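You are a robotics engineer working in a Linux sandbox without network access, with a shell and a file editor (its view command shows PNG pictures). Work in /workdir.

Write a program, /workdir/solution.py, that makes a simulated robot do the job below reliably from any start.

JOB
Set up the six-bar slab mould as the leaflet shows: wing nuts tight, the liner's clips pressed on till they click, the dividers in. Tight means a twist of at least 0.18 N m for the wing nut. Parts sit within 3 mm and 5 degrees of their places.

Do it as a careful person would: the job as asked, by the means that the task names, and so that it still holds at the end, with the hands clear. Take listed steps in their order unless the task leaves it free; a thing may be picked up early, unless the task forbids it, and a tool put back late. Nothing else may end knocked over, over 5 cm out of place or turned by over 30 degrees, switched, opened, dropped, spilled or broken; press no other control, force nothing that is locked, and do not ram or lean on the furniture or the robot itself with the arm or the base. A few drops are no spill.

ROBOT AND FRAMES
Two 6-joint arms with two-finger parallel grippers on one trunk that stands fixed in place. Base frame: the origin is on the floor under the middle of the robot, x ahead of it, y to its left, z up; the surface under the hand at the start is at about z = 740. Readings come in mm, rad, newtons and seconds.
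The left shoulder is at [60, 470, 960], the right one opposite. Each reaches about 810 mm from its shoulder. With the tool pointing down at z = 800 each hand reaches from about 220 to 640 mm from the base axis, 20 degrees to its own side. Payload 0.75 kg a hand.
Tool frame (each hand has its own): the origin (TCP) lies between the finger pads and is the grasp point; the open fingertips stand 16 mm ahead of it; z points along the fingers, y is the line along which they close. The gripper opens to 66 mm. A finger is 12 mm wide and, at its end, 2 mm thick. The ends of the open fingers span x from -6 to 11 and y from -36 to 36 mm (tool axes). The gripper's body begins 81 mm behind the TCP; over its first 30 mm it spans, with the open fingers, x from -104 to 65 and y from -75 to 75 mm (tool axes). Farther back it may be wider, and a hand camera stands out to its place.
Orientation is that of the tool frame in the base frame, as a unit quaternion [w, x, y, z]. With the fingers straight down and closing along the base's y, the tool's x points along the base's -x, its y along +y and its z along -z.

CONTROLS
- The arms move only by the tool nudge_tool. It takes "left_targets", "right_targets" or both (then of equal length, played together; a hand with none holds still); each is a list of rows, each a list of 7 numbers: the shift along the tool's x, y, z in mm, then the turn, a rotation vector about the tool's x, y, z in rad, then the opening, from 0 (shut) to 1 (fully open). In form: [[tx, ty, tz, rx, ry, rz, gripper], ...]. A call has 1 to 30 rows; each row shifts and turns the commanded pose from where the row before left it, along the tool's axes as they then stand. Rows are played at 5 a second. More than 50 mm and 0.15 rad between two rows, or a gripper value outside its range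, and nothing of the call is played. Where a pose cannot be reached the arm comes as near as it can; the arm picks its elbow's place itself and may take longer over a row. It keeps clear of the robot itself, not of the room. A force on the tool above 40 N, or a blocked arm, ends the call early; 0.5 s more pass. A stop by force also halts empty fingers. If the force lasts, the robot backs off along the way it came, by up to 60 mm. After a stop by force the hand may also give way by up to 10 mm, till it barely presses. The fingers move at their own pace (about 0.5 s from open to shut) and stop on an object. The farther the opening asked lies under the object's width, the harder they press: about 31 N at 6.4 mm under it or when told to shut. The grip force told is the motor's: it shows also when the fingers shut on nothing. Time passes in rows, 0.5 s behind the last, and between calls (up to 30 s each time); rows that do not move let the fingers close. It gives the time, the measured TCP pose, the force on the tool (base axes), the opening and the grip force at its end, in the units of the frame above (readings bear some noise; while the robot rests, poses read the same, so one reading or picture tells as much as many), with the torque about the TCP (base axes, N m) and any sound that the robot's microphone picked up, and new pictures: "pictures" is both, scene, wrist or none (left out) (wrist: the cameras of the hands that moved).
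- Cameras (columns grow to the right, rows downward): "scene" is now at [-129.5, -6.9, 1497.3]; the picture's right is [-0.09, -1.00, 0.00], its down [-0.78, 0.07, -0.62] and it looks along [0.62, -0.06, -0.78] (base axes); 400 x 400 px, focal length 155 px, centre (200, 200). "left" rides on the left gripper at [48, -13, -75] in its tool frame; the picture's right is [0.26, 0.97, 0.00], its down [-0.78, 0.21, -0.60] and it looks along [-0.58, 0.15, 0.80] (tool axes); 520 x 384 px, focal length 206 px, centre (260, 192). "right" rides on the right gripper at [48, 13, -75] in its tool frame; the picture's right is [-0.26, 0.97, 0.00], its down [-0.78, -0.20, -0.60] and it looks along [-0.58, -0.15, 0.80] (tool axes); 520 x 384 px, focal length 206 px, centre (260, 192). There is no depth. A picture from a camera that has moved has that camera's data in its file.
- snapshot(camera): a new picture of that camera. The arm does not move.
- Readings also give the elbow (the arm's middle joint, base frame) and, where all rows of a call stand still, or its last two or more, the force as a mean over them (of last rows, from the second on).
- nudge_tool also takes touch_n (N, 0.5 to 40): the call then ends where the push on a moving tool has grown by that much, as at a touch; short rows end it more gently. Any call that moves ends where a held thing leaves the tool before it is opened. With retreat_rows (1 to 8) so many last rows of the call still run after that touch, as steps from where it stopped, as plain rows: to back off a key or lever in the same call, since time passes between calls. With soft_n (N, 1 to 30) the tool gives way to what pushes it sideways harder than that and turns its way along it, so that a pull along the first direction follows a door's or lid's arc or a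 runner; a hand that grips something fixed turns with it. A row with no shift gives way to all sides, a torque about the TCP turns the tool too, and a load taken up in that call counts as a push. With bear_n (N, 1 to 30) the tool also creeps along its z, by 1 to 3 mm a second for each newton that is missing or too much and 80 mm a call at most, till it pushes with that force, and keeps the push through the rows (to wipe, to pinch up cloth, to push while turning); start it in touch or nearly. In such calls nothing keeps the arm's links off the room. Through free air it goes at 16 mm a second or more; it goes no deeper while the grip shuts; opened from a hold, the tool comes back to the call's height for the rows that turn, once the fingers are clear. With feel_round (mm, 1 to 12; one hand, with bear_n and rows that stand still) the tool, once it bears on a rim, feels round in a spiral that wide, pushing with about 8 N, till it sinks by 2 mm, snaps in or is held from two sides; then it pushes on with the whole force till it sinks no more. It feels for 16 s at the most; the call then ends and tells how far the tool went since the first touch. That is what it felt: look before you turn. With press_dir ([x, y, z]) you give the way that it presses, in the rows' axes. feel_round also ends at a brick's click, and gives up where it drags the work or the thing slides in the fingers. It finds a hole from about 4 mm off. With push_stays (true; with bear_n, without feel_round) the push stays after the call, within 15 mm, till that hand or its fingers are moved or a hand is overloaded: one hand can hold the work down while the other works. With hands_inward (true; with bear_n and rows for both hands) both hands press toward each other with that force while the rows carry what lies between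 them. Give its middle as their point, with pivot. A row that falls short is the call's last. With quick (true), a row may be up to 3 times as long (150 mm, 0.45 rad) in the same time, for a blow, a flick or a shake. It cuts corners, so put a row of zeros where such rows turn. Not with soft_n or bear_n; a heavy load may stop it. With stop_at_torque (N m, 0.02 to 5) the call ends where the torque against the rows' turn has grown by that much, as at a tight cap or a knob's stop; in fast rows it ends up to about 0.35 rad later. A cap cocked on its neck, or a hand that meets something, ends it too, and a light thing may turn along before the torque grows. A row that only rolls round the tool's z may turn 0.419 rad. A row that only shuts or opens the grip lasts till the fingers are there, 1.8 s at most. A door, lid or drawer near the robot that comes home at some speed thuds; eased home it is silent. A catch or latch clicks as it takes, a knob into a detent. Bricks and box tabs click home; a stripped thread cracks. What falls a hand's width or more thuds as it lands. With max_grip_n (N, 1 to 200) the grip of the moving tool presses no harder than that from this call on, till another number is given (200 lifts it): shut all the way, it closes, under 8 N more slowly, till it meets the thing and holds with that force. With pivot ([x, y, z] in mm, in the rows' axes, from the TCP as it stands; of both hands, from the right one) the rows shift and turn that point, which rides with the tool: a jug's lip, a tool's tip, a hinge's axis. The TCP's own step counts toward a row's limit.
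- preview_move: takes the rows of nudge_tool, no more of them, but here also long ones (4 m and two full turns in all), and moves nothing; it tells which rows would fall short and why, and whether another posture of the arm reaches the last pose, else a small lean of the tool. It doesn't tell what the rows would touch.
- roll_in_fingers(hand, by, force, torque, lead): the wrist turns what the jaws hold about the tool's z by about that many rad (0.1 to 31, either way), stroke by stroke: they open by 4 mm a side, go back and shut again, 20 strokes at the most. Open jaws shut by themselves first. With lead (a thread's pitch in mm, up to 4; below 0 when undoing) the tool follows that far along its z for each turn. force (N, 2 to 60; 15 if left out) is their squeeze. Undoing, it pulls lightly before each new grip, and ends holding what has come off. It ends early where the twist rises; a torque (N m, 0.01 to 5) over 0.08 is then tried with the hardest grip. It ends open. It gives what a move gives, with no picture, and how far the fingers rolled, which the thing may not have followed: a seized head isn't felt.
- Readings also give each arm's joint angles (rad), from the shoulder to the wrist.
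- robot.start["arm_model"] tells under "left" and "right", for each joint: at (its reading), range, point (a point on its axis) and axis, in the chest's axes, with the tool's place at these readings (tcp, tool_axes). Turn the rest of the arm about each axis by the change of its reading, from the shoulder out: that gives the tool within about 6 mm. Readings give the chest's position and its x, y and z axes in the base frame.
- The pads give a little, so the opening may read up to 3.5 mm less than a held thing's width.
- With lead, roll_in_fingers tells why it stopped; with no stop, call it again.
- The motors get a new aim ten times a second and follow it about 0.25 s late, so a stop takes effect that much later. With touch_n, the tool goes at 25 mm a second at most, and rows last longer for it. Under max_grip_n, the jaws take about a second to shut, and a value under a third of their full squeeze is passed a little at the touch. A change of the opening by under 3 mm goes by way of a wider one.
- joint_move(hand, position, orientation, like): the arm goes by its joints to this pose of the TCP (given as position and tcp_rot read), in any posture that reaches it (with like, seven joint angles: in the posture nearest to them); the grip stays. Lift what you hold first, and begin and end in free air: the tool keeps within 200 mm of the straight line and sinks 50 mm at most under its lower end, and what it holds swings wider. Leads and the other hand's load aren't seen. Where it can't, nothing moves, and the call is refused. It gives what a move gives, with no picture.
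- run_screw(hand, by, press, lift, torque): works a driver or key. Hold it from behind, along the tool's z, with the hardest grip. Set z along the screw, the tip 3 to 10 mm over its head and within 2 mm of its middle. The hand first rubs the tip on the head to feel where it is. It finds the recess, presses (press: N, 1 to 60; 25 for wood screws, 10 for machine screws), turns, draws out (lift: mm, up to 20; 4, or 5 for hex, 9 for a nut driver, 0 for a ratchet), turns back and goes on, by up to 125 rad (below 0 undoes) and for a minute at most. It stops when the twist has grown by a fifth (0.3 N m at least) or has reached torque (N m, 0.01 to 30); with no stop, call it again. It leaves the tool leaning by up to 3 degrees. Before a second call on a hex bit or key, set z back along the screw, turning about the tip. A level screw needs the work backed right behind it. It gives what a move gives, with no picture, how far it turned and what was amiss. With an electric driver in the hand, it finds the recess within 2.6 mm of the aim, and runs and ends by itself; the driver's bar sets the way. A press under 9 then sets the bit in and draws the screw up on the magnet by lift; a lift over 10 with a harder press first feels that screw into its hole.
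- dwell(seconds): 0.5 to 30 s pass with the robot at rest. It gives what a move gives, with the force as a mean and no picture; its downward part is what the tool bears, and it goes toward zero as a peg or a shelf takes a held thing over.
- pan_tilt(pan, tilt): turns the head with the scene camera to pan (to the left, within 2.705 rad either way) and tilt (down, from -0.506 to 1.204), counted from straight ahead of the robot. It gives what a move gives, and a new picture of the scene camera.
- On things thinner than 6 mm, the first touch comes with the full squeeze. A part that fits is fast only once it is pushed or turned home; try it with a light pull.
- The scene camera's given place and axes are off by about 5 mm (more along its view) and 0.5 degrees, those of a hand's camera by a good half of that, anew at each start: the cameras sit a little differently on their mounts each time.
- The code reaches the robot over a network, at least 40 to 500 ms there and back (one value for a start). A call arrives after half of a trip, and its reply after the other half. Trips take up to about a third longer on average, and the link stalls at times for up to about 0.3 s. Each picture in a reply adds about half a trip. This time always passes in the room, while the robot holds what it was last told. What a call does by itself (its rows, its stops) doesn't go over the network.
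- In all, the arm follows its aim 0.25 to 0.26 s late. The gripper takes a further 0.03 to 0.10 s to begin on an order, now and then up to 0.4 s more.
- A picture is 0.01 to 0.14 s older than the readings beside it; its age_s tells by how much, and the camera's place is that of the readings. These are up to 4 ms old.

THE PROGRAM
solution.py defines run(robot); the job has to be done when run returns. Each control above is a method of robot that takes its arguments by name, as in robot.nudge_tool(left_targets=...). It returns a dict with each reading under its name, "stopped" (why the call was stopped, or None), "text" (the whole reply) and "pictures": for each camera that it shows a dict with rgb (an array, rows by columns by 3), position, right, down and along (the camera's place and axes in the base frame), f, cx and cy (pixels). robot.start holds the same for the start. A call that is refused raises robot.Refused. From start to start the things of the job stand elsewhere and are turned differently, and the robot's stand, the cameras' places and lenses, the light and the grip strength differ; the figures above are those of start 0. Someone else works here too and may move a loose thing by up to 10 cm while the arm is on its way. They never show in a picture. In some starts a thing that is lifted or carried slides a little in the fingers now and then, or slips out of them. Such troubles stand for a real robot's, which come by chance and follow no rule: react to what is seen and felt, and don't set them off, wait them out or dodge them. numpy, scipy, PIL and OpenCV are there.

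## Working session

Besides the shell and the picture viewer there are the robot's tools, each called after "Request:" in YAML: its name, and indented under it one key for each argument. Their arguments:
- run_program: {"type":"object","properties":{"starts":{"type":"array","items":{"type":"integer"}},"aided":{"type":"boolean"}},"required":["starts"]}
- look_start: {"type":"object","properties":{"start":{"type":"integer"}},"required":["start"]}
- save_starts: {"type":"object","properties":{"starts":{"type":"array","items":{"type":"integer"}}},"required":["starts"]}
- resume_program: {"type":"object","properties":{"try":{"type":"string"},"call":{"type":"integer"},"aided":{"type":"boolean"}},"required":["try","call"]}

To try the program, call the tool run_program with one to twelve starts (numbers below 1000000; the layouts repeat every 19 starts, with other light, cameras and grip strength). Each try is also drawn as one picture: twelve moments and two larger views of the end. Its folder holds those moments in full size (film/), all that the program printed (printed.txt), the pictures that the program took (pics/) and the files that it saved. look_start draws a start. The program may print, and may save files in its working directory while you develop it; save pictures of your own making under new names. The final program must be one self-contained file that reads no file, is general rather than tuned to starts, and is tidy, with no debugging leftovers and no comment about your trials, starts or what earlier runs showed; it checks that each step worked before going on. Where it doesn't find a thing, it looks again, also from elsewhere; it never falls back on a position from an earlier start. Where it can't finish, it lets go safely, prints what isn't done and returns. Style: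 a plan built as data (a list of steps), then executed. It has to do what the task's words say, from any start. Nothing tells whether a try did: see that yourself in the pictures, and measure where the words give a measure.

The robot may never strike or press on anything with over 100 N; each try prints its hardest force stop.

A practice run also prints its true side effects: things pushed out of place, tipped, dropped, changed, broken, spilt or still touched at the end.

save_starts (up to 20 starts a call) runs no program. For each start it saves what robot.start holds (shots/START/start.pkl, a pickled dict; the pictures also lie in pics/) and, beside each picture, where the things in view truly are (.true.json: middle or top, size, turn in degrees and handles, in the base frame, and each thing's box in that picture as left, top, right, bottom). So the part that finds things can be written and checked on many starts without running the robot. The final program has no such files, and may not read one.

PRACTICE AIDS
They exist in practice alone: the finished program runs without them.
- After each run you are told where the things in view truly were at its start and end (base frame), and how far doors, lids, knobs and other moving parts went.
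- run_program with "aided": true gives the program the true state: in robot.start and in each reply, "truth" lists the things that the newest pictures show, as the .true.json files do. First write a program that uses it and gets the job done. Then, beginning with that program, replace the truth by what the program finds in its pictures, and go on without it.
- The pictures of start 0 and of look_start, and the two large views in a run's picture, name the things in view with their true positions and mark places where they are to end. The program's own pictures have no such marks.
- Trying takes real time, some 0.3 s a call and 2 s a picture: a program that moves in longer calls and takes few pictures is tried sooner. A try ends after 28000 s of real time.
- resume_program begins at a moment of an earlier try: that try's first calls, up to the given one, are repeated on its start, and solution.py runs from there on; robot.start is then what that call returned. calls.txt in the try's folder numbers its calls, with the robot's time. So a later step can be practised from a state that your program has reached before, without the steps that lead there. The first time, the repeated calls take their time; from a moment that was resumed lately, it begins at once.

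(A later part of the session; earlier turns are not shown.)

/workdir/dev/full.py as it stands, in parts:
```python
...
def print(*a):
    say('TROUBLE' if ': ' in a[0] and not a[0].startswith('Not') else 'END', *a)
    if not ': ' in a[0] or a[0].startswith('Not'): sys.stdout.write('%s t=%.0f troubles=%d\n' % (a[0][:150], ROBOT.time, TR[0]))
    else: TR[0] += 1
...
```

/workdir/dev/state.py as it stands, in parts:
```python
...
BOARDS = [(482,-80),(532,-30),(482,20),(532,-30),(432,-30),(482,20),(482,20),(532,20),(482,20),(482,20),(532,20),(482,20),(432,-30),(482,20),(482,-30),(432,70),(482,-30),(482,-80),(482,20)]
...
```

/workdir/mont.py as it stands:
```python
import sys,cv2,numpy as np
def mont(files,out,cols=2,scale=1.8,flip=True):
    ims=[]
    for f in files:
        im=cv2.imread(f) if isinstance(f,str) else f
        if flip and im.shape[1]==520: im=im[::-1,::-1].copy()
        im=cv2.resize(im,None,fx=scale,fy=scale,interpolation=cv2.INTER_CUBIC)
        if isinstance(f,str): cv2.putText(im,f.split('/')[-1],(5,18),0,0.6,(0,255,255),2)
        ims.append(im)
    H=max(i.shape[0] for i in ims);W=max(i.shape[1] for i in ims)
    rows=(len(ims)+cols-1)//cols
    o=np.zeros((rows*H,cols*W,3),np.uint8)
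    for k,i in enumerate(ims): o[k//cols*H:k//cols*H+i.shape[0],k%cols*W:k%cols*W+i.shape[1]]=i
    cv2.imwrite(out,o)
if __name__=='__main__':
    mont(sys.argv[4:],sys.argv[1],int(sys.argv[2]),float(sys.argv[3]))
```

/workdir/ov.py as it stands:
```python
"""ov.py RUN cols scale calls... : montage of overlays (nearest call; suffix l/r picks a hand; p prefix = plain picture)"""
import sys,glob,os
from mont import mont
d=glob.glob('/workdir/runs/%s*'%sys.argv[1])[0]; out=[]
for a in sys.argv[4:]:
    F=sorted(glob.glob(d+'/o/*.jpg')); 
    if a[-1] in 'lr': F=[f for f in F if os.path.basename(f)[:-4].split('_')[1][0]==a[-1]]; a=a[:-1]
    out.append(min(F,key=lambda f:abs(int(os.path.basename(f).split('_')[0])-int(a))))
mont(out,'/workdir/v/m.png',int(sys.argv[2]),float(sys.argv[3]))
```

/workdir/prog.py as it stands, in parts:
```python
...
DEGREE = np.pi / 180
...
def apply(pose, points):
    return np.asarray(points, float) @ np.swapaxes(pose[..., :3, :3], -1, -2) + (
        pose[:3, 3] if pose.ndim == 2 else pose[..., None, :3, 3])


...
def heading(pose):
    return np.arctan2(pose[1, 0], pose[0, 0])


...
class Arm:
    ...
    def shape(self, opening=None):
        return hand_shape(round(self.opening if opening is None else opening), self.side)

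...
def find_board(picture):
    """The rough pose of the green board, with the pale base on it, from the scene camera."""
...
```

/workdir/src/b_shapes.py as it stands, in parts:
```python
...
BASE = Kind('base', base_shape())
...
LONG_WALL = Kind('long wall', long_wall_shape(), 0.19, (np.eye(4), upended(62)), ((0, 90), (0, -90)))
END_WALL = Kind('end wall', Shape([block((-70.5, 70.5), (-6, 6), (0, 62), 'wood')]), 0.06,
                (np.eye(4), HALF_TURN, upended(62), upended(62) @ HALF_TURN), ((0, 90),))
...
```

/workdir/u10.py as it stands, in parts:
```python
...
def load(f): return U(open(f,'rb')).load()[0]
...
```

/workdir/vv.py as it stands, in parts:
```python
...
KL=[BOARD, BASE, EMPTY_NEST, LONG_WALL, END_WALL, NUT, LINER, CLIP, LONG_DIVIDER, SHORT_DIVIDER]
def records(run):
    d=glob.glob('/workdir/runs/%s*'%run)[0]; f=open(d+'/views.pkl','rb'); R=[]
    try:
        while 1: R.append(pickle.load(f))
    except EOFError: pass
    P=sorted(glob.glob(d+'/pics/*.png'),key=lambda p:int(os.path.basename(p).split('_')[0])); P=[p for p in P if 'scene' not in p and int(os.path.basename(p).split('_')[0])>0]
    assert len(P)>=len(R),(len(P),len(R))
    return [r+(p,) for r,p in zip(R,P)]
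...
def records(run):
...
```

```bash
cd /workdir && ls runs/043_start45/o | head -30 | tr '\n' ' '; python3 ov.py 043_start45 3 0.5 4l 5l 7l 9l 14r 16r 18r 20r 22r; cat dev/draw.py dev/state.py; cat > fb.py <<'E'
from dv import *
import json
from PIL import Image
for d in sorted(glob.glob('runs/04[0-9]_start*')):
    j=json.load(open(d+'/pics/000_scene.json')); j['rgb']=np.array(Image.open(d+'/pics/000_scene.png').convert('RGB'))
    s=int(d.split('start')[1]); b=find_board(j); print(d,b[:2,3]-BOARDS[s%19],heading(b)/DEGREE)
E
OMP_NUM_THREADS=1 python3 fb.py
```

```text
004_left.jpg 005_left.jpg 006_left.jpg 007_left.jpg 008_left.jpg 009_left.jpg 010_left.jpg 011_left.jpg 012_left.jpg 013_left.jpg 015_right.jpg 016_right.jpg 017_right.jpg 018_right.jpg 019_right.jpg 020_right.jpg 021_right.jpg 022_right.jpg 023_right.jpg 024_right.jpg 026_left.jpg 027_left.jpg 028_left.jpg 029_left.jpg 030_left.jpg 031_left.jpg 032_left.jpg 033_left.jpg 034_left.jpg 035_left.jpg def draw(view, things, scale=2, crop=None, mask=True):
    im = np.clip(view.rgb, 0, 255).astype(np.uint8)[:, :, ::-1].copy()
    if mask: im[view.hidden > 0] = im[view.hidden > 0] // 2 + np.array([30, 0, 0], np.uint8)
    im = cv2.resize(im, None, fx=scale, fy=scale, interpolation=cv2.INTER_CUBIC)
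    for i, (shape, pose) in enumerate(things):
        e = Edges(view, shape, pose, things[:i] + things[i + 1:])
        if not e.count: continue
        sc, off, hid = e.search(3); f = (sc * np.exp(-.5 * (off / .6) ** 2)).sum(1)
        for u, w, h in zip(e.pixels, f, hid[:, 6]):
            if not h: cv2.circle(im, tuple(int(v) for v in ((u + .5) * scale - .5) * 16), 13, (0, 255, 0) if w > .3 else (0, 255, 255) if w > .12 else (255, 0, 255), -1, cv2.LINE_AA, 4)
    if crop is not None:
        c, r = crop; c = np.clip(np.array(c), r, view.size - r); x0, y0 = ((c - r) * scale).astype(int); im = im[y0:y0 + int(2 * r * scale), x0:x0 + int(2 * r * scale)]
    return im[::-1, ::-1].copy()
import io, hashlib
KINDLIST = [BOARD, BASE, EMPTY_NEST, LONG_WALL, END_WALL, NUT, LINER, CLIP, LONG_DIVIDER, SHORT_DIVIDER]
CLASSES = dict(World=World, Arm=Arm, Part=Part, Grasp=Grasp)
class P(pickle.Pickler):
    def persistent_id(s, o):
        if isinstance(o, Kind): return ('k', KINDLIST.index(o))
        if isinstance(o, type) and o in CLASSES.values(): return ('c', o.__name__)
class U(pickle.Unpickler):
    def persistent_load(s, p): return KINDLIST[p[1]] if p[0] == 'k' else CLASSES[p[1]]
import glob
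def startno(): return int(os.getcwd().split('start')[-1].split('_')[0])
def checkpoint(robot, world, label, extra=None):
    os.makedirs('/workdir/states', exist_ok=True); r = robot.last
    name = '/workdir/states/%d_%.1f_%s.pkl' % (startno(), r['time'], '_'.join('%.1f' % v for v in list(r['left_position']) + list(r['right_position'])))
    with open(name, 'wb') as f: P(f).dump((world, robot.moved, extra, robot.info))
    say('CHECKPOINT', label, 'call', robot.moved, 't %.0f' % robot.time)
def restore(robot):
    r = robot.start; here = np.r_[r['time'], r['left_position'], r['right_position']]
    F = sorted(glob.glob('/workdir/states/%d_*.pkl' % startno()), key=lambda f: norm(np.array(os.path.basename(f)[:-4].split('_')[1:], float) - here))
    say('restored', F[0], here)
    world, robot.calls, extra, robot.info = U(open(F[0], 'rb')).load(); return world, extra
BOARDS = [(482,-80),(532,-30),(482,20),(532,-30),(432,-30),(482,20),(482,20),(532,20),(482,20),(482,20),(532,20),(482,20),(432,-30),(482,20),(482,-30),(432,70),(482,-30),(482,-80),(482,20)]
KINDS = {'long wall':LONG_WALL,'end wall':END_WALL,'small liner':LINER,'long divider':LONG_DIVIDER,'short divider':SHORT_DIVIDER,'wing nut':NUT,'liner clip':CLIP,'mould base':BASE}
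def layout(): return int(os.getcwd().split('start')[-1].split('_')[0]) % 19
def truth_of(robot, kind, near):
    ts = [(np.array(t['centre']) - [*BOARDS[layout()], 749], t['yaw'], t['tilt']) for t in robot.truth or [] if KINDS.get(t['name']) is kind]
    return min(ts, key=lambda t: norm(t[0] - near), default=None)
def add_truth(world):
    for t in pickle.load(open('/workdir/truth.pkl', 'rb'))[layout()]:
        k = KINDS.get(t['name'])
        if k and k is not BASE:
            T = frame(None, t['c']) @ turn(2, t['yaw'] * DEGREE) @ frame(None, -k.shape.centre)
            if k is LONG_WALL and t['tilt'] > 80: T = frame(None, t['c']) @ turn(2, t['yaw'] * DEGREE) @ turn(0, np.pi / 2) @ shift(z=-31)
            world.add(k, T, spread((1.5, 1.5, 1), (1 + t['tilt'] % 90 * .7,) * 2 + (2,)))
ROBOT = None
def note(*a, trim=False):
    say('  [%d %.0fs]' % (ROBOT.calls, ROBOT.time), *[' '.join(str(np.round(x, 2 if np.shape(x) == (6,) else 1)).split()) if isinstance(x, (np.ndarray, float)) else x for x in a])
SHOTS = [0]
def spy(on=True):
    """saves an overlay of every absorbed view"""
    ab = World.absorb
    def absorb(s, arm, picture):
        v = ab(s, arm, picture); os.makedirs('o', exist_ok=True); SHOTS[0] += 1
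        pickle.dump((ROBOT.calls, arm.name, v.camera, v.focal, np.median(arm.tints, 0), np.packbits(v.hidden > 0), [(KINDLIST.index(p.kind), p.pose, p.holder and p.holder.name, p.goal is not None) for p in [s.board] + s.parts], arm.tool(), arm.opening), open('views.pkl', 'ab'))
        cv2.imwrite('o/%03d_%s.jpg' % (ROBOT.calls, arm.name), draw(v, s.things(), 2, mask=False)); return v
    World.absorb = absorb
    op = Mover.play
    def play(s, arm, path, *a, **k):
        q0 = arm.joints
        try: return op(s, arm, path, *a, **k)
        finally:
            t = [p for p in path if p is not None]
            if t:
                e = arm.joints - t[-1]
                pickle.dump((arm.name, ROBOT.calls, q0, np.array(t), arm.aim, arm.joints, arm.weight(t[-1]), arm.held and arm.held.kind.name, sys._getframe(2).f_code.co_name), open('plays.pkl', 'ab'))
                if VERBOSE or np.abs(e).max() > 0.04: say('      play', ROBOT.calls, arm.name, len(path), 'e', (e * 1e3).round(0), 'w %.1f' % arm.opening, *((t[-1],) if np.abs(e).max() > 0.06 else ()))
    Mover.play = play
VERBOSE = 0
runs/040_start10 [-24.  12.] 1.0
runs/040_start18 [14.  0.] -1.0
runs/041_start20 [-8. -6.] -1.0
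runs/041_start34 [-4. 14.] -1.0
runs/042_start22 [ -4. -14.] 1.0
runs/042_start37 [-22.   0.] 1.0
runs/043_start38 [-10.   4.] 0.0
runs/043_start45 [-8. 76.] 0.0
```

View /workdir/v/m.png

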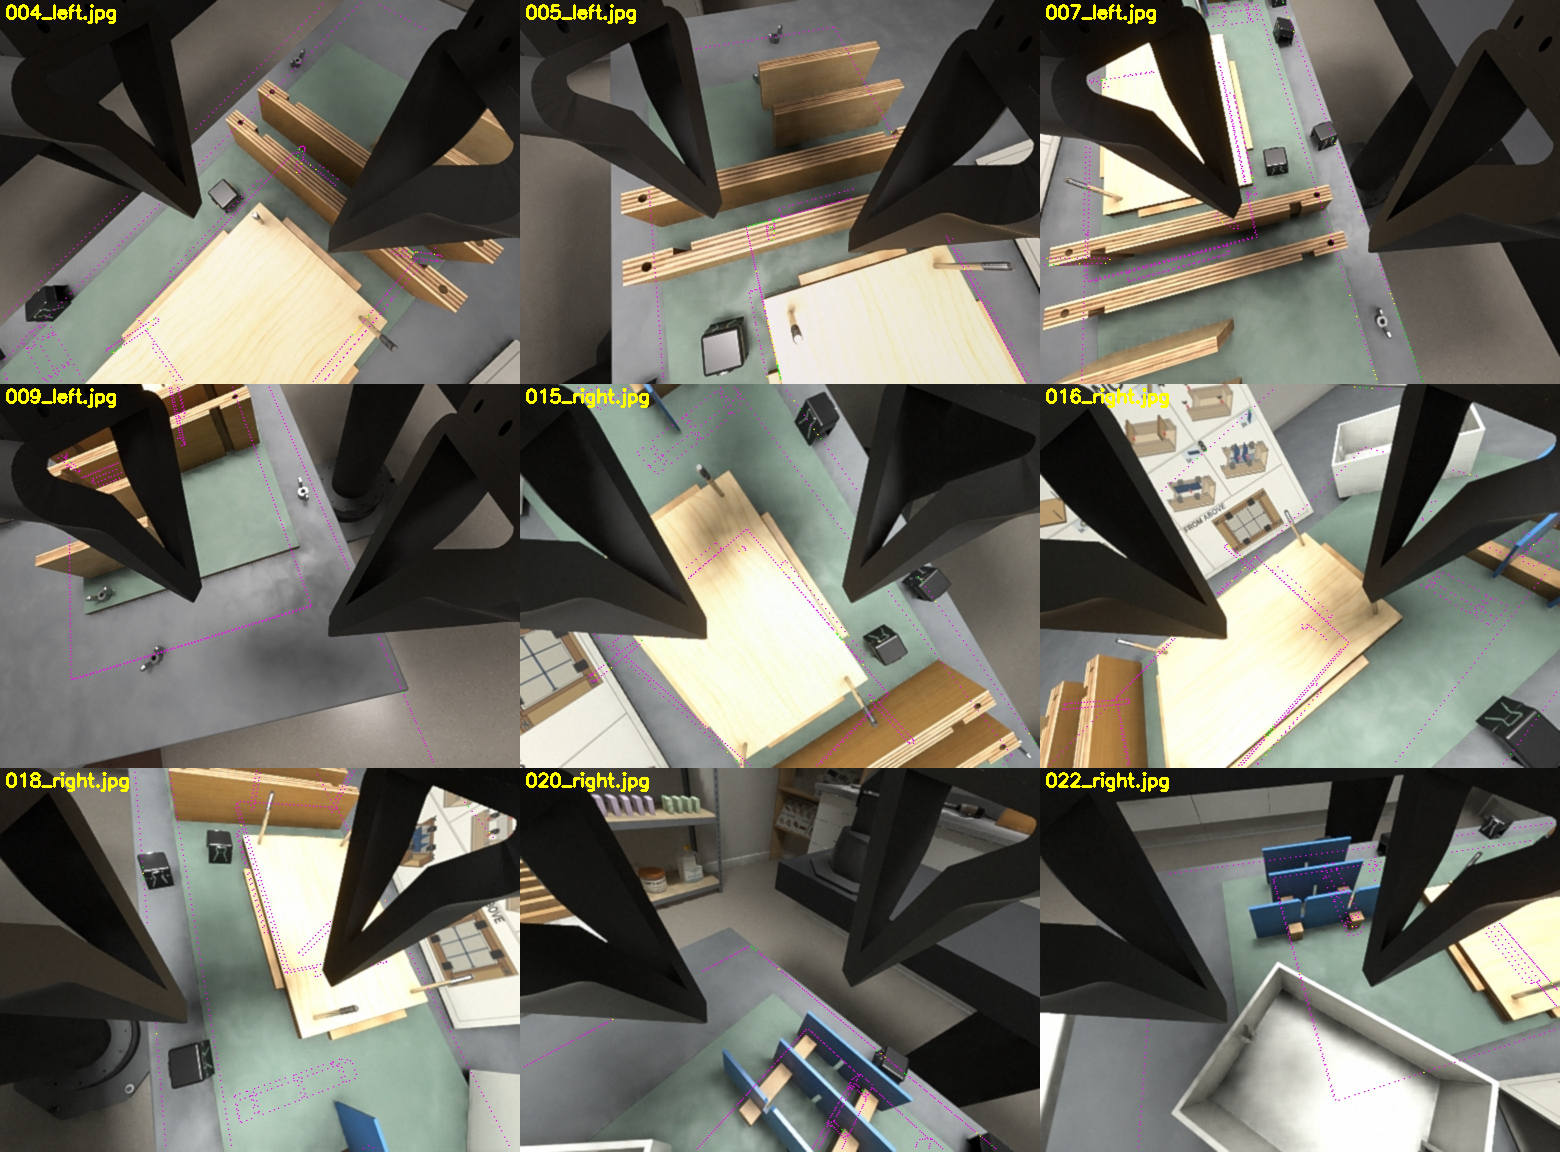

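View /workdir/runs/043_start45/pics/000_scene.png

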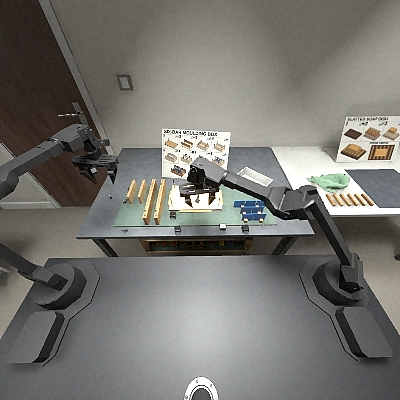

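```bash
cd /workdir && ls shots | tr '\n' ' '; ls shots/0
```

```text
0 1 10 11 12 13 14 15 16 17 18 2 3 4 5 6 7 8 9 pics
start.pkl
```

```bash
cd /workdir && python3 ov.py 043_start38 2 0.8 41r 42l 105r 106r 108r 112r
```

```text
(no output)
```

View /workdir/v/m.png

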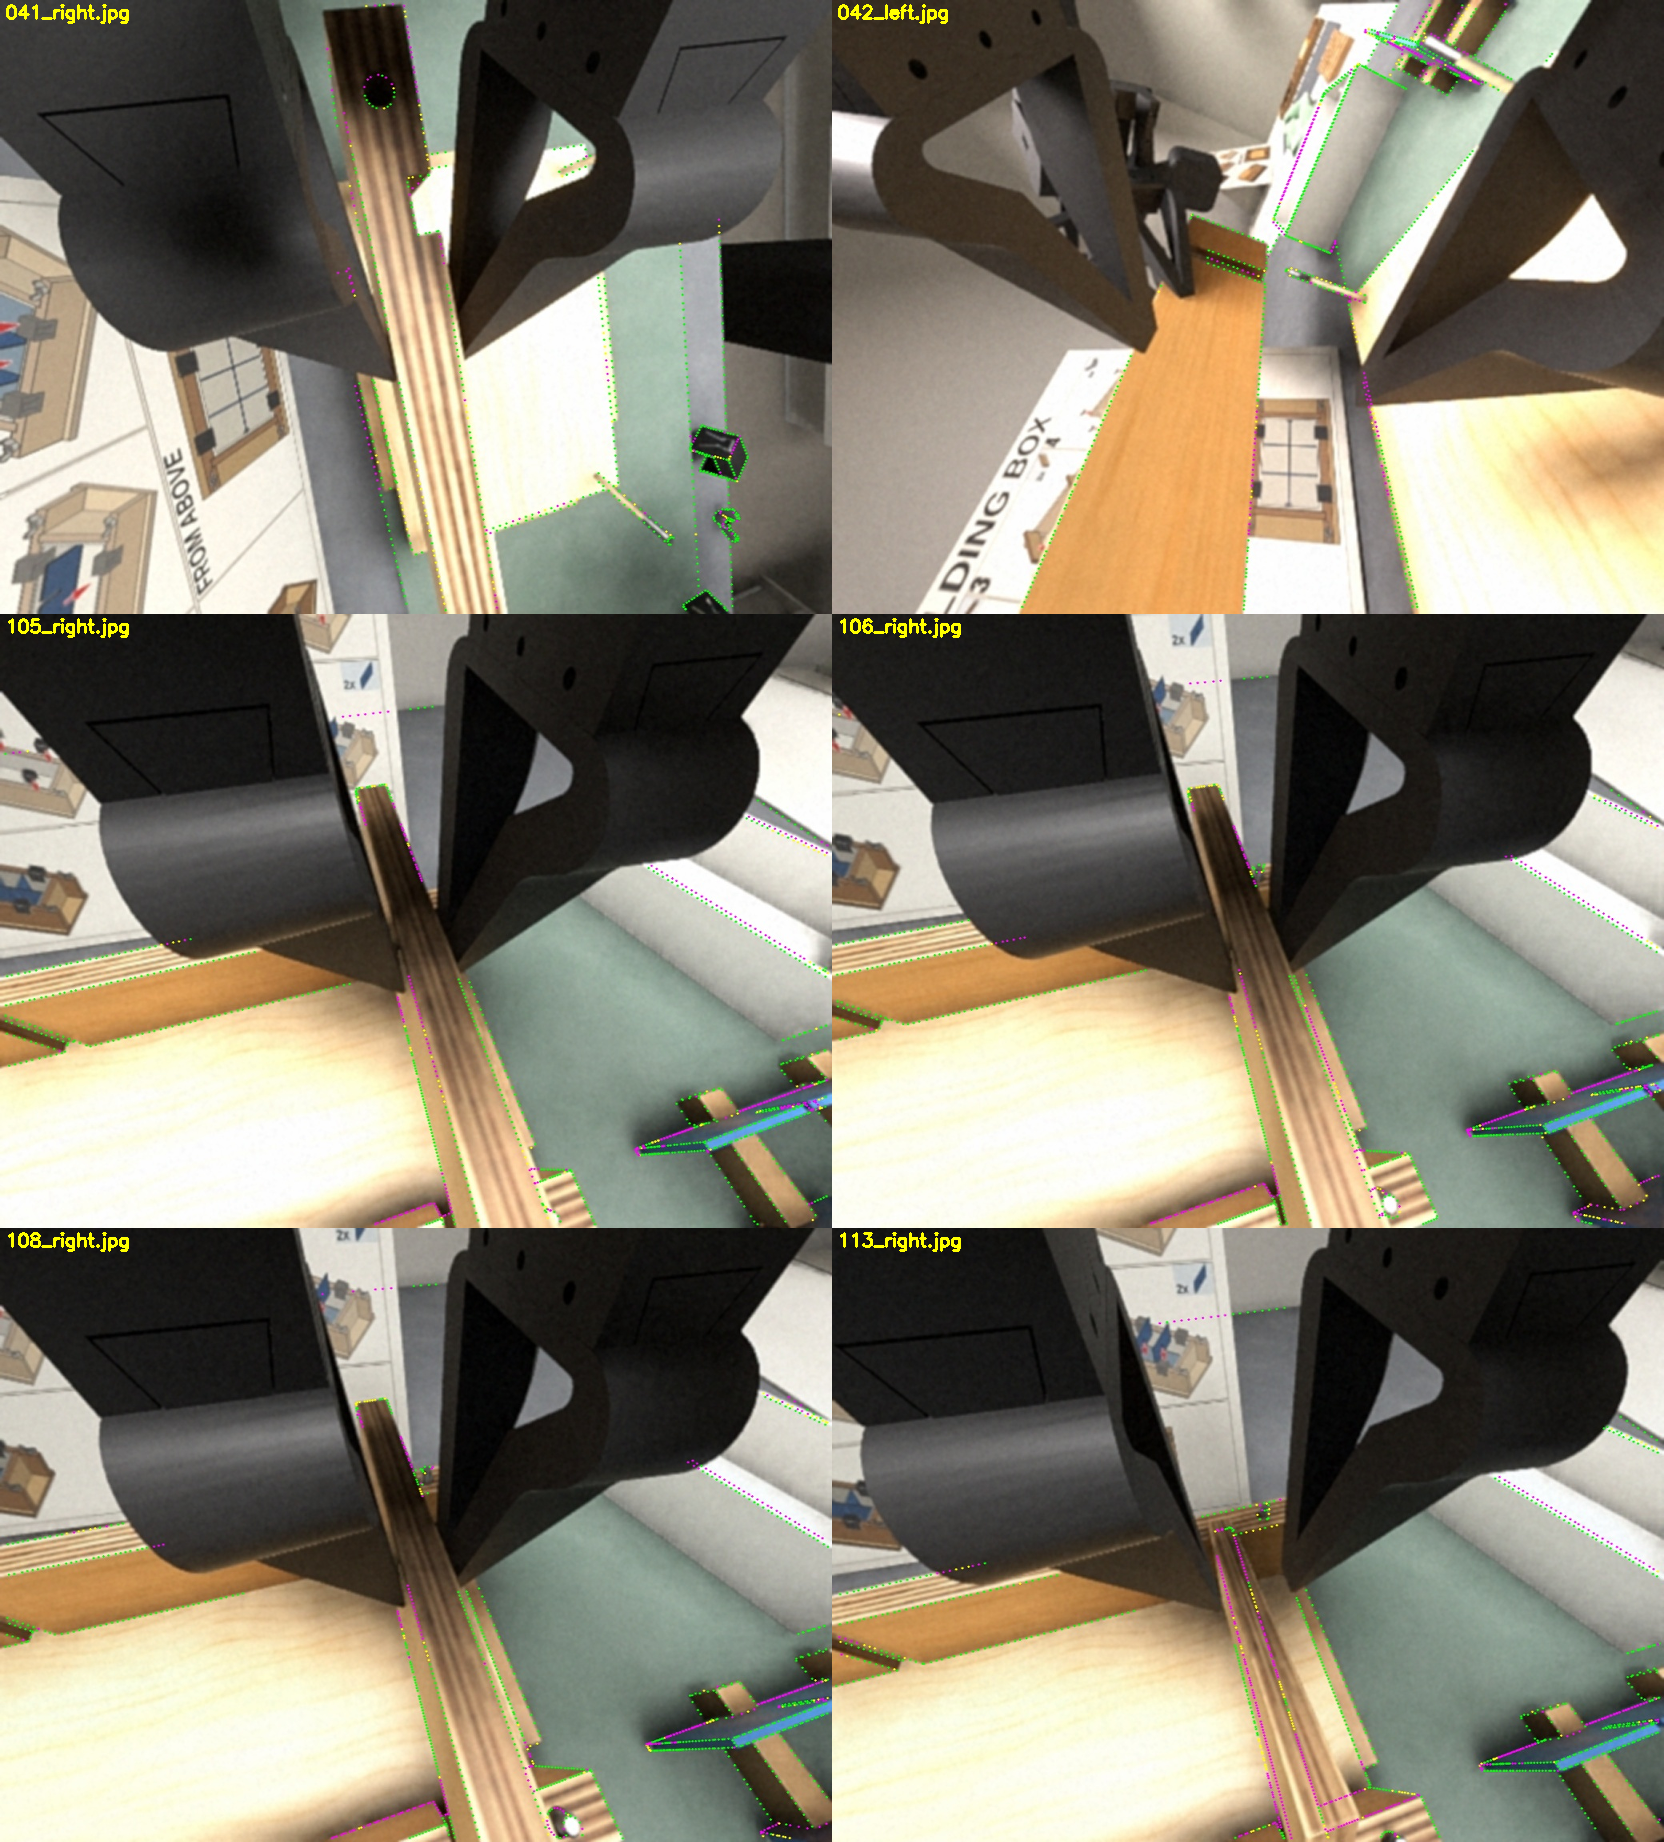

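```bash
cd /workdir && sed -n 104,116p runs/043_start38/calls.txt | cut -c1-200; ls runs/043_start38/o | awk -F_ '$1>=103 && $1<=122' | tr '\n' ' '; python3 ov.py 043_start38 3 0.55 113r 114 115 116 118 120 142r 144r 149r
```

```text
104 291.1 s nudge_tool
105 294.8 s nudge_tool
106 296.7 s nudge_tool
107 299.1 s nudge_tool
108 299.5 s snapshot
109 302.8 s nudge_tool
110 304.0 s nudge_tool
111 305.5 s nudge_tool
112 307.1 s nudge_tool
113 307.4 s snapshot
114 310.9 s nudge_tool
115 315.3 s nudge_tool
116 318.2 s nudge_tool
104_right.jpg 105_right.jpg 106_right.jpg 108_right.jpg 113_right.jpg 114_right.jpg 115_right.jpg 116_right.jpg 117_right.jpg 118_right.jpg 119_right.jpg 120_right.jpg 121_right.jpg 122_left.jpg 
```

View /workdir/v/m.png

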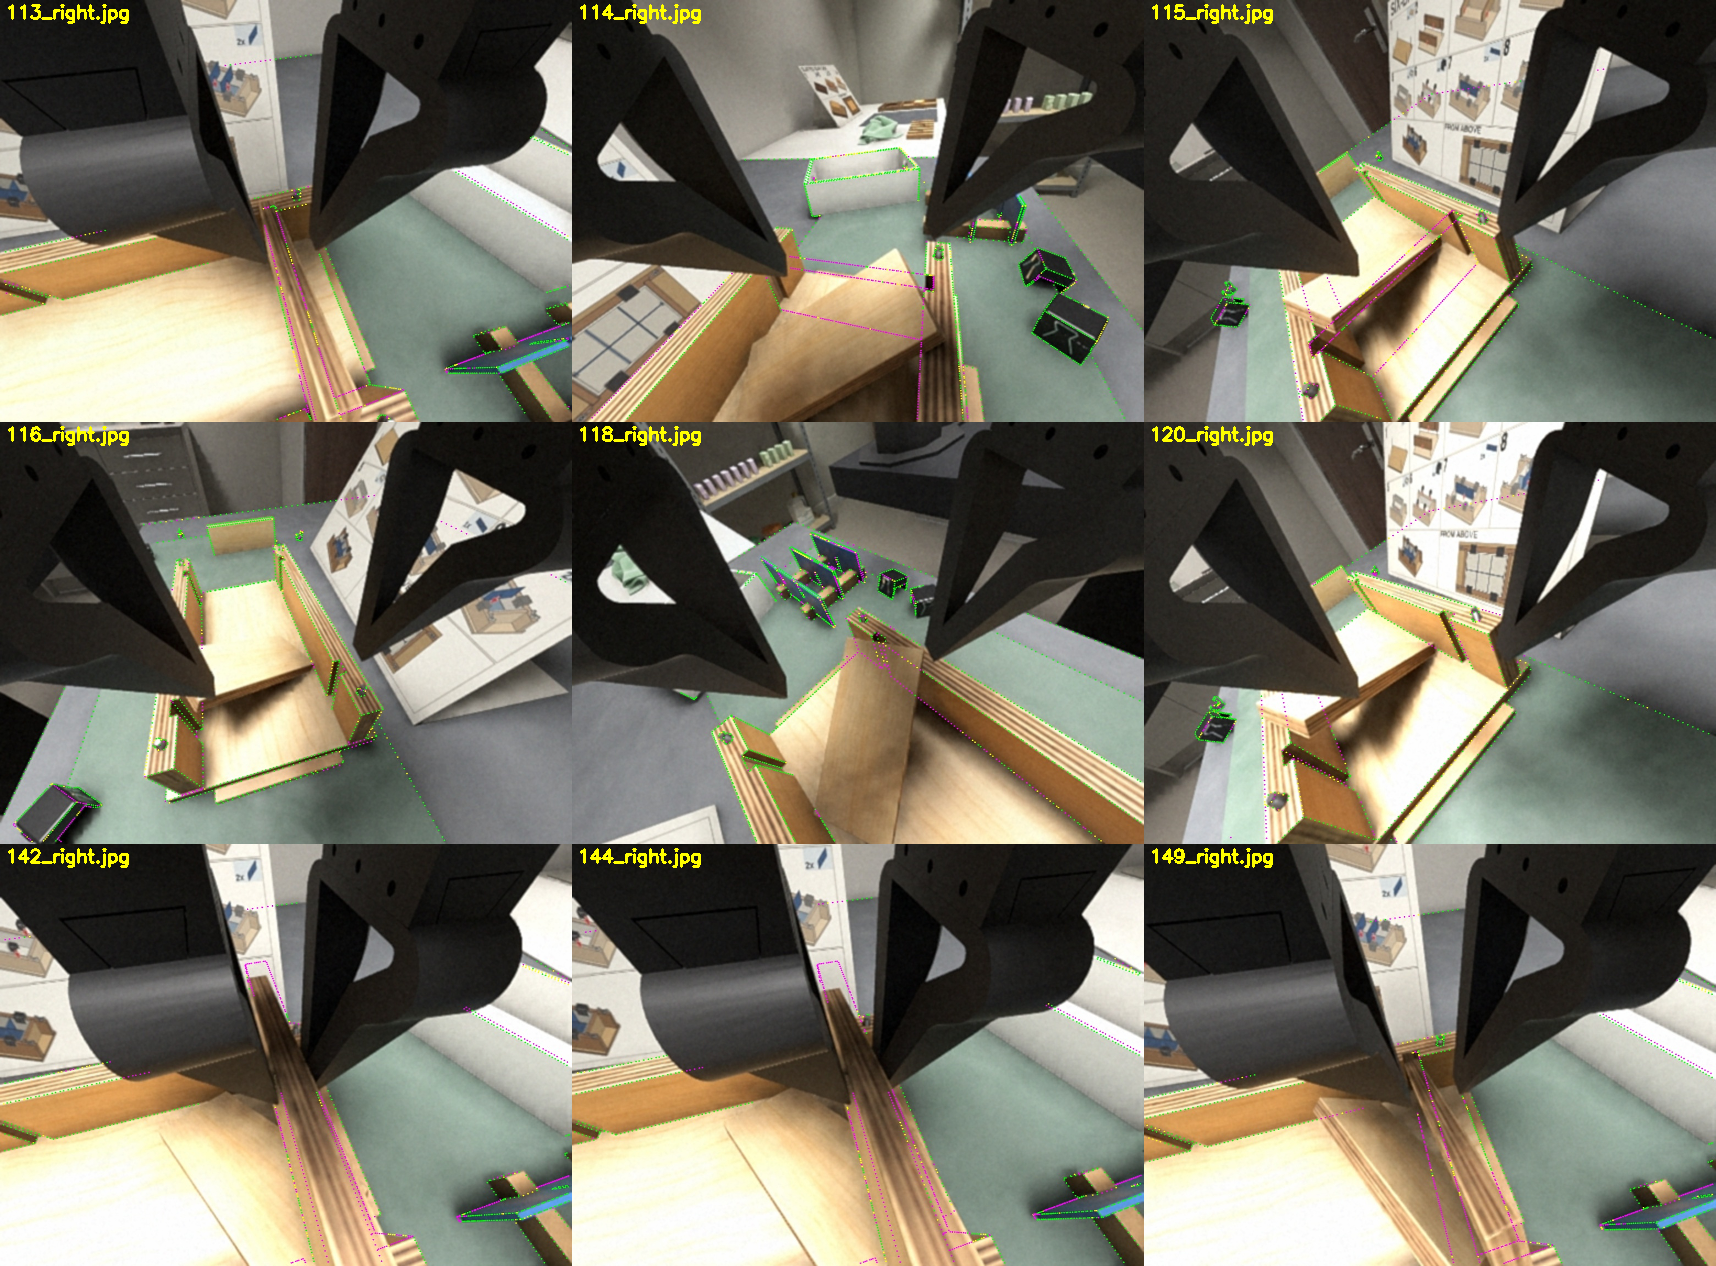

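```bash
cd /workdir && cat > e1.py <<'E'
from vv import *
R=records(sys.argv[1]); a,b=int(sys.argv[2]),int(sys.argv[3])
for r in R:
    if a<=r[0]<=b:
        s='%d %s '%(r[0],r[1][0])
        for k,T,h,g in r[6]:
            if g and KL[k] in (BASE,LONG_WALL,END_WALL):
                c=apply(T,KL[k].shape.centre); s+=' | %s%s %s %s'%(KL[k].name[0],'*' if h else '',np.round(c,1),np.round(Rotation.from_matrix(T[:3,:3]).as_euler('xyz',degrees=True),1))
        print(' '.join(s.split()))
E
OMP_NUM_THREADS=1 python3 e1.py 043_start38 36 114
```

```text
40 r | b [40. 0.1 43. ] [ 0. -0. -0.]
41 r | b [40.1 0. 43. ] [ 0. -0. -0.] | l* [116.9 -3.6 123.4] [ 0.2 4.2 89.9]
42 l | b [40. 0. 43.] [-0. -0. -0.] | l* [118.5 -1.6 134.6] [-0.3 -0.3 89.6]
43 r | b [40. 0. 43.] [-0. -0. -0.] | l* [113.9 -1.2 107.9] [ 0.5 4.7 90.3]
44 l | b [40. 0. 43.] [-0. -0. -0.] | l* [114.3 0.4 117.5] [ 0.3 -0.2 90.2]
46 r | b [40. 0. 43.] [-0. -0. -0.] | l* [114.7 -2.5 99.6] [-0.1 4.5 90.1]
47 l | b [40. 0. 43.] [-0. -0. -0.] | l* [115.1 -0.4 108.9] [-0.8 0.2 90. ]
52 r | b [40. 0. 43.] [-0. -0. -0.] | l [116.2 0.4 47.8] [ 0.9 0.1 90.1]
54 r | b [40. 0. 43.] [-0. -0. -0.] | l [114.8 0.4 46.4] [ 3.2 -0.1 90. ]
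59 r | b [40. 0. 43.] [-0. -0. -0.] | l [113.4 0.4 45.6] [-0.1 -0.2 90. ]
60 l | b [40. 0. 43.] [-0. -0. -0.] | l [114.1 0. 45. ] [ 0. 0. 90.]
61 l | b [40. 0. 43.] [-0. -0. -0.] | l [114.1 0. 45. ] [ 0. 0. 90.]
64 l | b [40. 0. 43.] [-0. -0. -0.] | l [114.1 0. 45. ] [ 0. 0. 90.]
65 l | b [40. 0. 43.] [-0. -0. -0.] | l [114.1 0. 45. ] [ 0. 0. 90.]
66 r | b [40.3 0. 43. ] [-0. -0. -0.] | l [113.6 0.1 45. ] [-0. -0. 90.]
67 r | b [40.2 0. 43. ] [-0. -0. -0.] | l [113.6 0. 45. ] [-0. -0. 90.]
72 r | b [40.2 0.1 43. ] [-0. -0. -0.] | l [113.8 0.1 45. ] [-0.1 -0. 90. ]
73 r | b [40.2 0.1 43. ] [-0. -0. -0.] | l* [-33.7 -1.6 131.9] [ -0.2 -0.5 -90.1] | l [113.7 0.2 45. ] [-0.1 -0. 90. ]
74 l | b [40. 0. 43.] [-0. -0. -0.] | l* [-33.5 -1.5 132.6] [ -0.4 -0.3 -90.3] | l [113.7 0.2 45. ] [-0.1 -0. 90. ]
75 r | b [40. 0. 43.] [-0. -0. -0.] | l* [-35.1 -0.8 118.4] [ -0.1 0. -89.9] | l [113.7 0.2 45. ] [-0.1 -0. 90. ]
76 l | b [39.9 0. 43. ] [-0. -0. -0.] | l* [-35.1 -0.9 118.4] [ -0. 0. -89.9] | l [113.7 0.2 45. ] [-0.1 -0.1 90. ]
77 r | b [39.8 0. 43. ] [-0. -0. -0.] | l* [-35.1 -0.1 117.7] [ -0.4 -0.3 -90.3] | l [113.7 0.3 45. ] [-0.1 -0. 90. ]
78 l | b [39.8 0. 43. ] [-0. -0. -0.] | l* [-35. 0. 117.8] [ -0.4 -0.3 -90.3] | l [113.7 0.3 45. ] [-0.1 -0. 90. ]
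79 r | b [39.7 0.1 43. ] [-0. -0. -0.] | l* [-34.6 0.4 118.9] [ 0.1 -0.1 -89.9] | l [113.7 0.3 45. ] [-0.2 -0. 90. ]
80 l | b [39.7 0.1 43. ] [-0. -0. -0.] | l* [-34.7 0.4 118.9] [ 0.1 -0.1 -89.9] | l [113.7 0.3 45. ] [-0.2 -0. 90. ]
82 r | b [39.7 0.1 43. ] [-0. -0. -0.] | l* [-34.8 1. 113.9] [ 0. -0.3 -89.6] | l [113.7 0.3 45. ] [-0.2 -0.1 90. ]
83 l | b [39.6 0.1 43. ] [-0. -0. -0.] | l* [-33.8 -0.3 108.9] [ 0.7 -0.3 -90.1] | l [113.7 0.3 45. ] [-0.2 -0.1 90. ]
88 r | b [39.6 0.1 43. ] [-0. -0. -0.] | l [-33.1 1. 45.1] [ 1.9 0.1 -89.9] | l [113.7 0.3 45. ] [-0.2 -0. 90. ]
89 l | b [39.6 0.1 43. ] [-0. -0. -0.] | l [-34.4 0.1 45. ] [ 0. 0. -90.] | l [113.7 0.3 45. ] [-0.2 -0. 90. ]
90 l | b [39.6 0.1 43. ] [-0. -0. -0.] | l [-34.4 0.1 45. ] [ 0. 0. -90.] | l [113.7 0.3 45. ] [-0.2 -0. 90. ]
93 l | b [39.6 0.1 43. ] [-0. -0. -0.] | l [-34.4 0.1 45. ] [ 0. 0. -90.] | l [113.7 0.3 45. ] [-0.2 -0. 90. ]
94 l | b [39.8 0.1 43. ] [-0. -0. -0.] | l [-33.9 0.1 44.9] [ 0. -0.1 -90. ] | l [114. 0.3 45. ] [-0.2 -0.1 90. ]
100 r | b [39.7 0.3 43. ] [-0. -0. -0.1] | l [-34. 1.2 44.9] [ 0.1 -0. -89.9] | l [113.9 0.5 45. ] [-0.2 -0. 90. ]
101 r | b [39.7 0.2 43. ] [-0. -0. -0.1] | l [-34.1 1.4 44.9] [ 0.1 -0. -89.9] | l [113.9 0.4 45. ] [-0.2 -0. 90. ]
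104 r | b [39.7 0.2 43. ] [-0. -0. -0.1] | l [-34.1 1.3 44.9] [ 0.1 -0. -89.9] | l [113.9 0.4 45. ] [-0.2 -0. 89.9]
105 r | b [39.7 0.1 43. ] [-0. -0. -0.1] | l [-34.1 1. 44.9] [ 0.1 -0. -89.9] | l [114. 0.3 45. ] [-0.2 -0. 90. ] | e* [ 41.6 -102.7 123.7] [ -0.3 2.8 -180. ]
106 r | b [39.7 -0.1 43. ] [-0. -0. -0.] | l [-34.1 1. 44.9] [ 0.1 -0. -89.9] | l [114. 0.2 45. ] [-0.3 -0. 90. ] | e* [ 39. -101.2 110.7] [ -0.1 -0. -179.9]
108 r | b [39.7 -0.1 43. ] [-0. -0. -0.1] | l [-34.1 0.9 44.9] [ 0.1 -0. -89.9] | l [114. 0.2 45. ] [-0.3 -0. 90. ] | e* [ 39.1 -101.7 100.2] [ -0.1 0.4 -180. ]
113 r | b [39.7 -0.1 43. ] [-0. -0. -0.1] | l [-34.2 0.9 44.9] [ 0.1 -0. -89.9] | l [114. 0.1 45. ] [-0.2 -0. 89.9] | e [ 39.6 -101.6 45. ] [ 0. 0. 179.9]
114 r | b [39.7 -0.1 43. ] [-0. -0. -0.1] | l [-34.3 0.8 44.9] [ 0.1 -0.1 -89.9] | l [114. 0.1 44.9] [-0.2 -0. 89.9] | e [ 39.6 -101.6 45. ] [ 0. 0. 179.9]
```

```bash
cd /workdir && grep -c 'watcher True' runs/0[34]*/log.txt | awk -F: '{s+=$2} END {print "true",s}'; grep -c 'watcher False' runs/0[34]*/log.txt | awk -F: '{s+=$2} END {print "false",s}'; for d in runs/03[3-9]* runs/04*; do echo "$d $(tail -1 $d/calls.txt | cut -c1-14) took=$(grep -c ' took ' $d/log.txt)"; grep -i 'slipped\|held thing\|left the\|thud' $d/log.txt | cut -c1-170 | head -8; done
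```

```text
true 49
false 5
runs/033_start15  took=0
runs/033_start2  took=0
runs/034_start15 48 134.8 s sna took=1
runs/034_start2 48 137.3 s sna took=1
runs/035_start15 466 1162.8 s n took=6
   !! 192 nudge_tool stopped in row 3 (left hand): the held thing left the tool; the commanded pose is now the measured one
TROUBLE tighten the near left wing nut: the left arm was stopped: stopped in row 3 (left hand): the held thing left the tool; the commanded pose is now the measured one
   !! 322 nudge_tool stopped in row 3 (right hand): the held thing left the tool; the commanded pose is now the measured one
TROUBLE tighten the near right wing nut: the right arm was stopped: stopped in row 3 (right hand): the held thing left the tool; the commanded pose is now the measured on
   !! 345 nudge_tool stopped in row 3 (right hand): the held thing left the tool; the commanded pose is now the measured one
TROUBLE tighten the near right wing nut: the right arm was stopped: stopped in row 3 (right hand): the held thing left the tool; the commanded pose is now the measured on
   !! 434 nudge_tool stopped in row 3 (right hand): the held thing left the tool; the commanded pose is now the measured one
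TROUBLE tighten the near right wing nut: the right arm was stopped: stopped in row 3 (right hand): the held thing left the tool; the commanded pose is now the measured on
runs/035_start2 222 759.6 s nu took=3
   !! 34 joint_move heard: thud
TROUBLE put on the far long wall: the long wall slipped out of the fingers
   !! 35 joint_move stopped (left hand): the held thing left the tool; the commanded pose is now the measured one
runs/036_start15 301 665.2 s nu took=7
runs/036_start9 390 970.3 s nu took=10
   !! 337 nudge_tool stopped in row 3 (left hand): the held thing left the tool; the commanded pose is now the measured one
TROUBLE tighten the far left wing nut: the left arm was stopped: stopped in row 3 (left hand): the held thing left the tool; the commanded pose is now the measured one
runs/037_start15  took=
runs/038_start15 49 153.2 s nud took=1
   !! 37 nudge_tool stopped in row 10 (left hand): the held thing left the tool; the commanded pose is now the measured one
TROUBLE put on the far long wall: the long wall slipped out of the fingers
runs/038_start9 626 1546.2 s n took=26
TROUBLE start the near right wing nut: the wing nut slipped out of the fingers
   !! 384 joint_move stopped (right hand): the held thing left the tool; the commanded pose is now the measured one
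TROUBLE tighten the far right wing nut: the right arm was stopped: stopped (right hand): the held thing left the tool; the commanded pose is now the measured one
   !! 397 nudge_tool stopped in row 3 (right hand): the held thing left the tool; the commanded pose is now the measured one
TROUBLE tighten the far right wing nut: the right arm was stopped: stopped in row 3 (right hand): the held thing left the tool; the commanded pose is now the measured one
runs/039_start18 195 662.9 s nu took=14
   !! 103 nudge_tool stopped in row 4 (left hand): the held thing left the tool; the commanded pose is now the measured one
TROUBLE the wing nut slipped out of the fingers
   !! 114 nudge_tool stopped in row 4 (left hand): the held thing left the tool; the commanded pose is now the measured one
TROUBLE the wing nut slipped out of the fingers
   !! 124 nudge_tool stopped in row 3 (left hand): the held thing left the tool; the commanded pose is now the measured one
TROUBLE the left arm was stopped: stopped in row 3 (left hand): the held thing left the tool; the commanded pose is now the measured one
   !! 140 nudge_tool stopped in row 4 (left hand): the held thing left the tool; the commanded pose is now the measured one
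TROUBLE the wing nut slipped out of the fingers
runs/039_start9 248 672.4 s nu took=23
   !! 102 nudge_tool stopped in row 3 (left hand): the held thing left the tool; the commanded pose is now the measured one
TROUBLE the left arm was stopped: stopped in row 3 (left hand): the held thing left the tool; the commanded pose is now the measured one
   !! 118 nudge_tool stopped in row 4 (left hand): the held thing left the tool; the commanded pose is now the measured one
TROUBLE the wing nut slipped out of the fingers
   !! 240 nudge_tool stopped in row 4 (left hand): the held thing left the tool; the commanded pose is now the measured one
TROUBLE the wing nut slipped out of the fingers
runs/040_start10 186 580.4 s nu took=12
TROUBLE the wing nut slipped out of the fingers
TROUBLE the wing nut slipped out of the fingers
   !! 101 nudge_tool heard: thud
runs/040_start18 185 744.6 s nu took=7
   !! 66 nudge_tool stopped in row 3 (left hand): the held thing left the tool; the commanded pose is now the measured one
TROUBLE the left arm was stopped: stopped in row 3 (left hand): the held thing left the tool; the commanded pose is now the measured one
runs/041_start20 939 2038.5 s n took=26
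TROUBLE put in the right end wall: the end wall slipped out of the fingers
   !! 177 nudge_tool stopped in row 10 (left hand): the held thing left the tool; the commanded pose is now the measured one
   !! 222 joint_move stopped (left hand): the held thing left the tool; the commanded pose is now the measured one
   !! 271 nudge_tool stopped in row 10 (right hand): the held thing left the tool; the commanded pose is now the measured one
   !! 308 joint_move stopped (right hand): the held thing left the tool; the commanded pose is now the measured one
   !! 337 nudge_tool stopped in row 3 (left hand): the held thing left the tool; the commanded pose is now the measured one
   !! 352 nudge_tool stopped in row 3 (left hand): the held thing left the tool; the commanded pose is now the measured one
   !! 385 nudge_tool stopped in row 6 (left hand): the held thing left the tool; the commanded pose is now the measured one
runs/041_start34 885 2105.3 s n took=20
   !! 225 nudge_tool stopped in row 9 (right hand): the held thing left the tool; the commanded pose is now the measured one
   !! 254 nudge_tool stopped in row 7 (left hand): the held thing left the tool; the commanded pose is now the measured one
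   !! 335 nudge_tool stopped in row 5 (right hand): the held thing left the tool; the commanded pose is now the measured one
   !! 351 nudge_tool stopped in row 8 (right hand): the held thing left the tool; the commanded pose is now the measured one
   !! 352 joint_move stopped (right hand): the held thing left the tool; the commanded pose is now the measured one
runs/042_start22 916 2510.1 s n took=24
   !! 204 nudge_tool stopped in row 16 (left hand): the held thing left the tool; the commanded pose is now the measured one
   !! 220 nudge_tool stopped in row 4 (right hand): the held thing left the tool; the commanded pose is now the measured one
TROUBLE start the near right wing nut: the wing nut slipped out of the fingers
   !! 427 nudge_tool stopped in row 1 (left hand): the held thing left the tool; the commanded pose is now the measured one
runs/042_start37 1024 2235.0 s  took=23
   !! 404 nudge_tool stops so far: 1, the hardest at 40 N | stopped in row 7 (right hand): the held thing left the tool; the commanded pose is now the measured one
   !! 410 nudge_tool stops so far: 1, the hardest at 40 N | stopped in row 6 (right hand): the held thing left the tool; the commanded pose is now the measured one
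runs/043_start38 616 1941.8 s n took=21
   !! 422 nudge_tool heard: thud
runs/043_start45 652 1905.8 s n took=6
tail: cannot open 'runs/033_start2/calls.txt' for reading: No such file or directory
tail: cannot open 'runs/037_start15/calls.txt' for reading: No such file or directory
grep: runs/037_start15/log.txt: No such file or directory
grep: runs/037_start15/log.txt: No such file or directory
```

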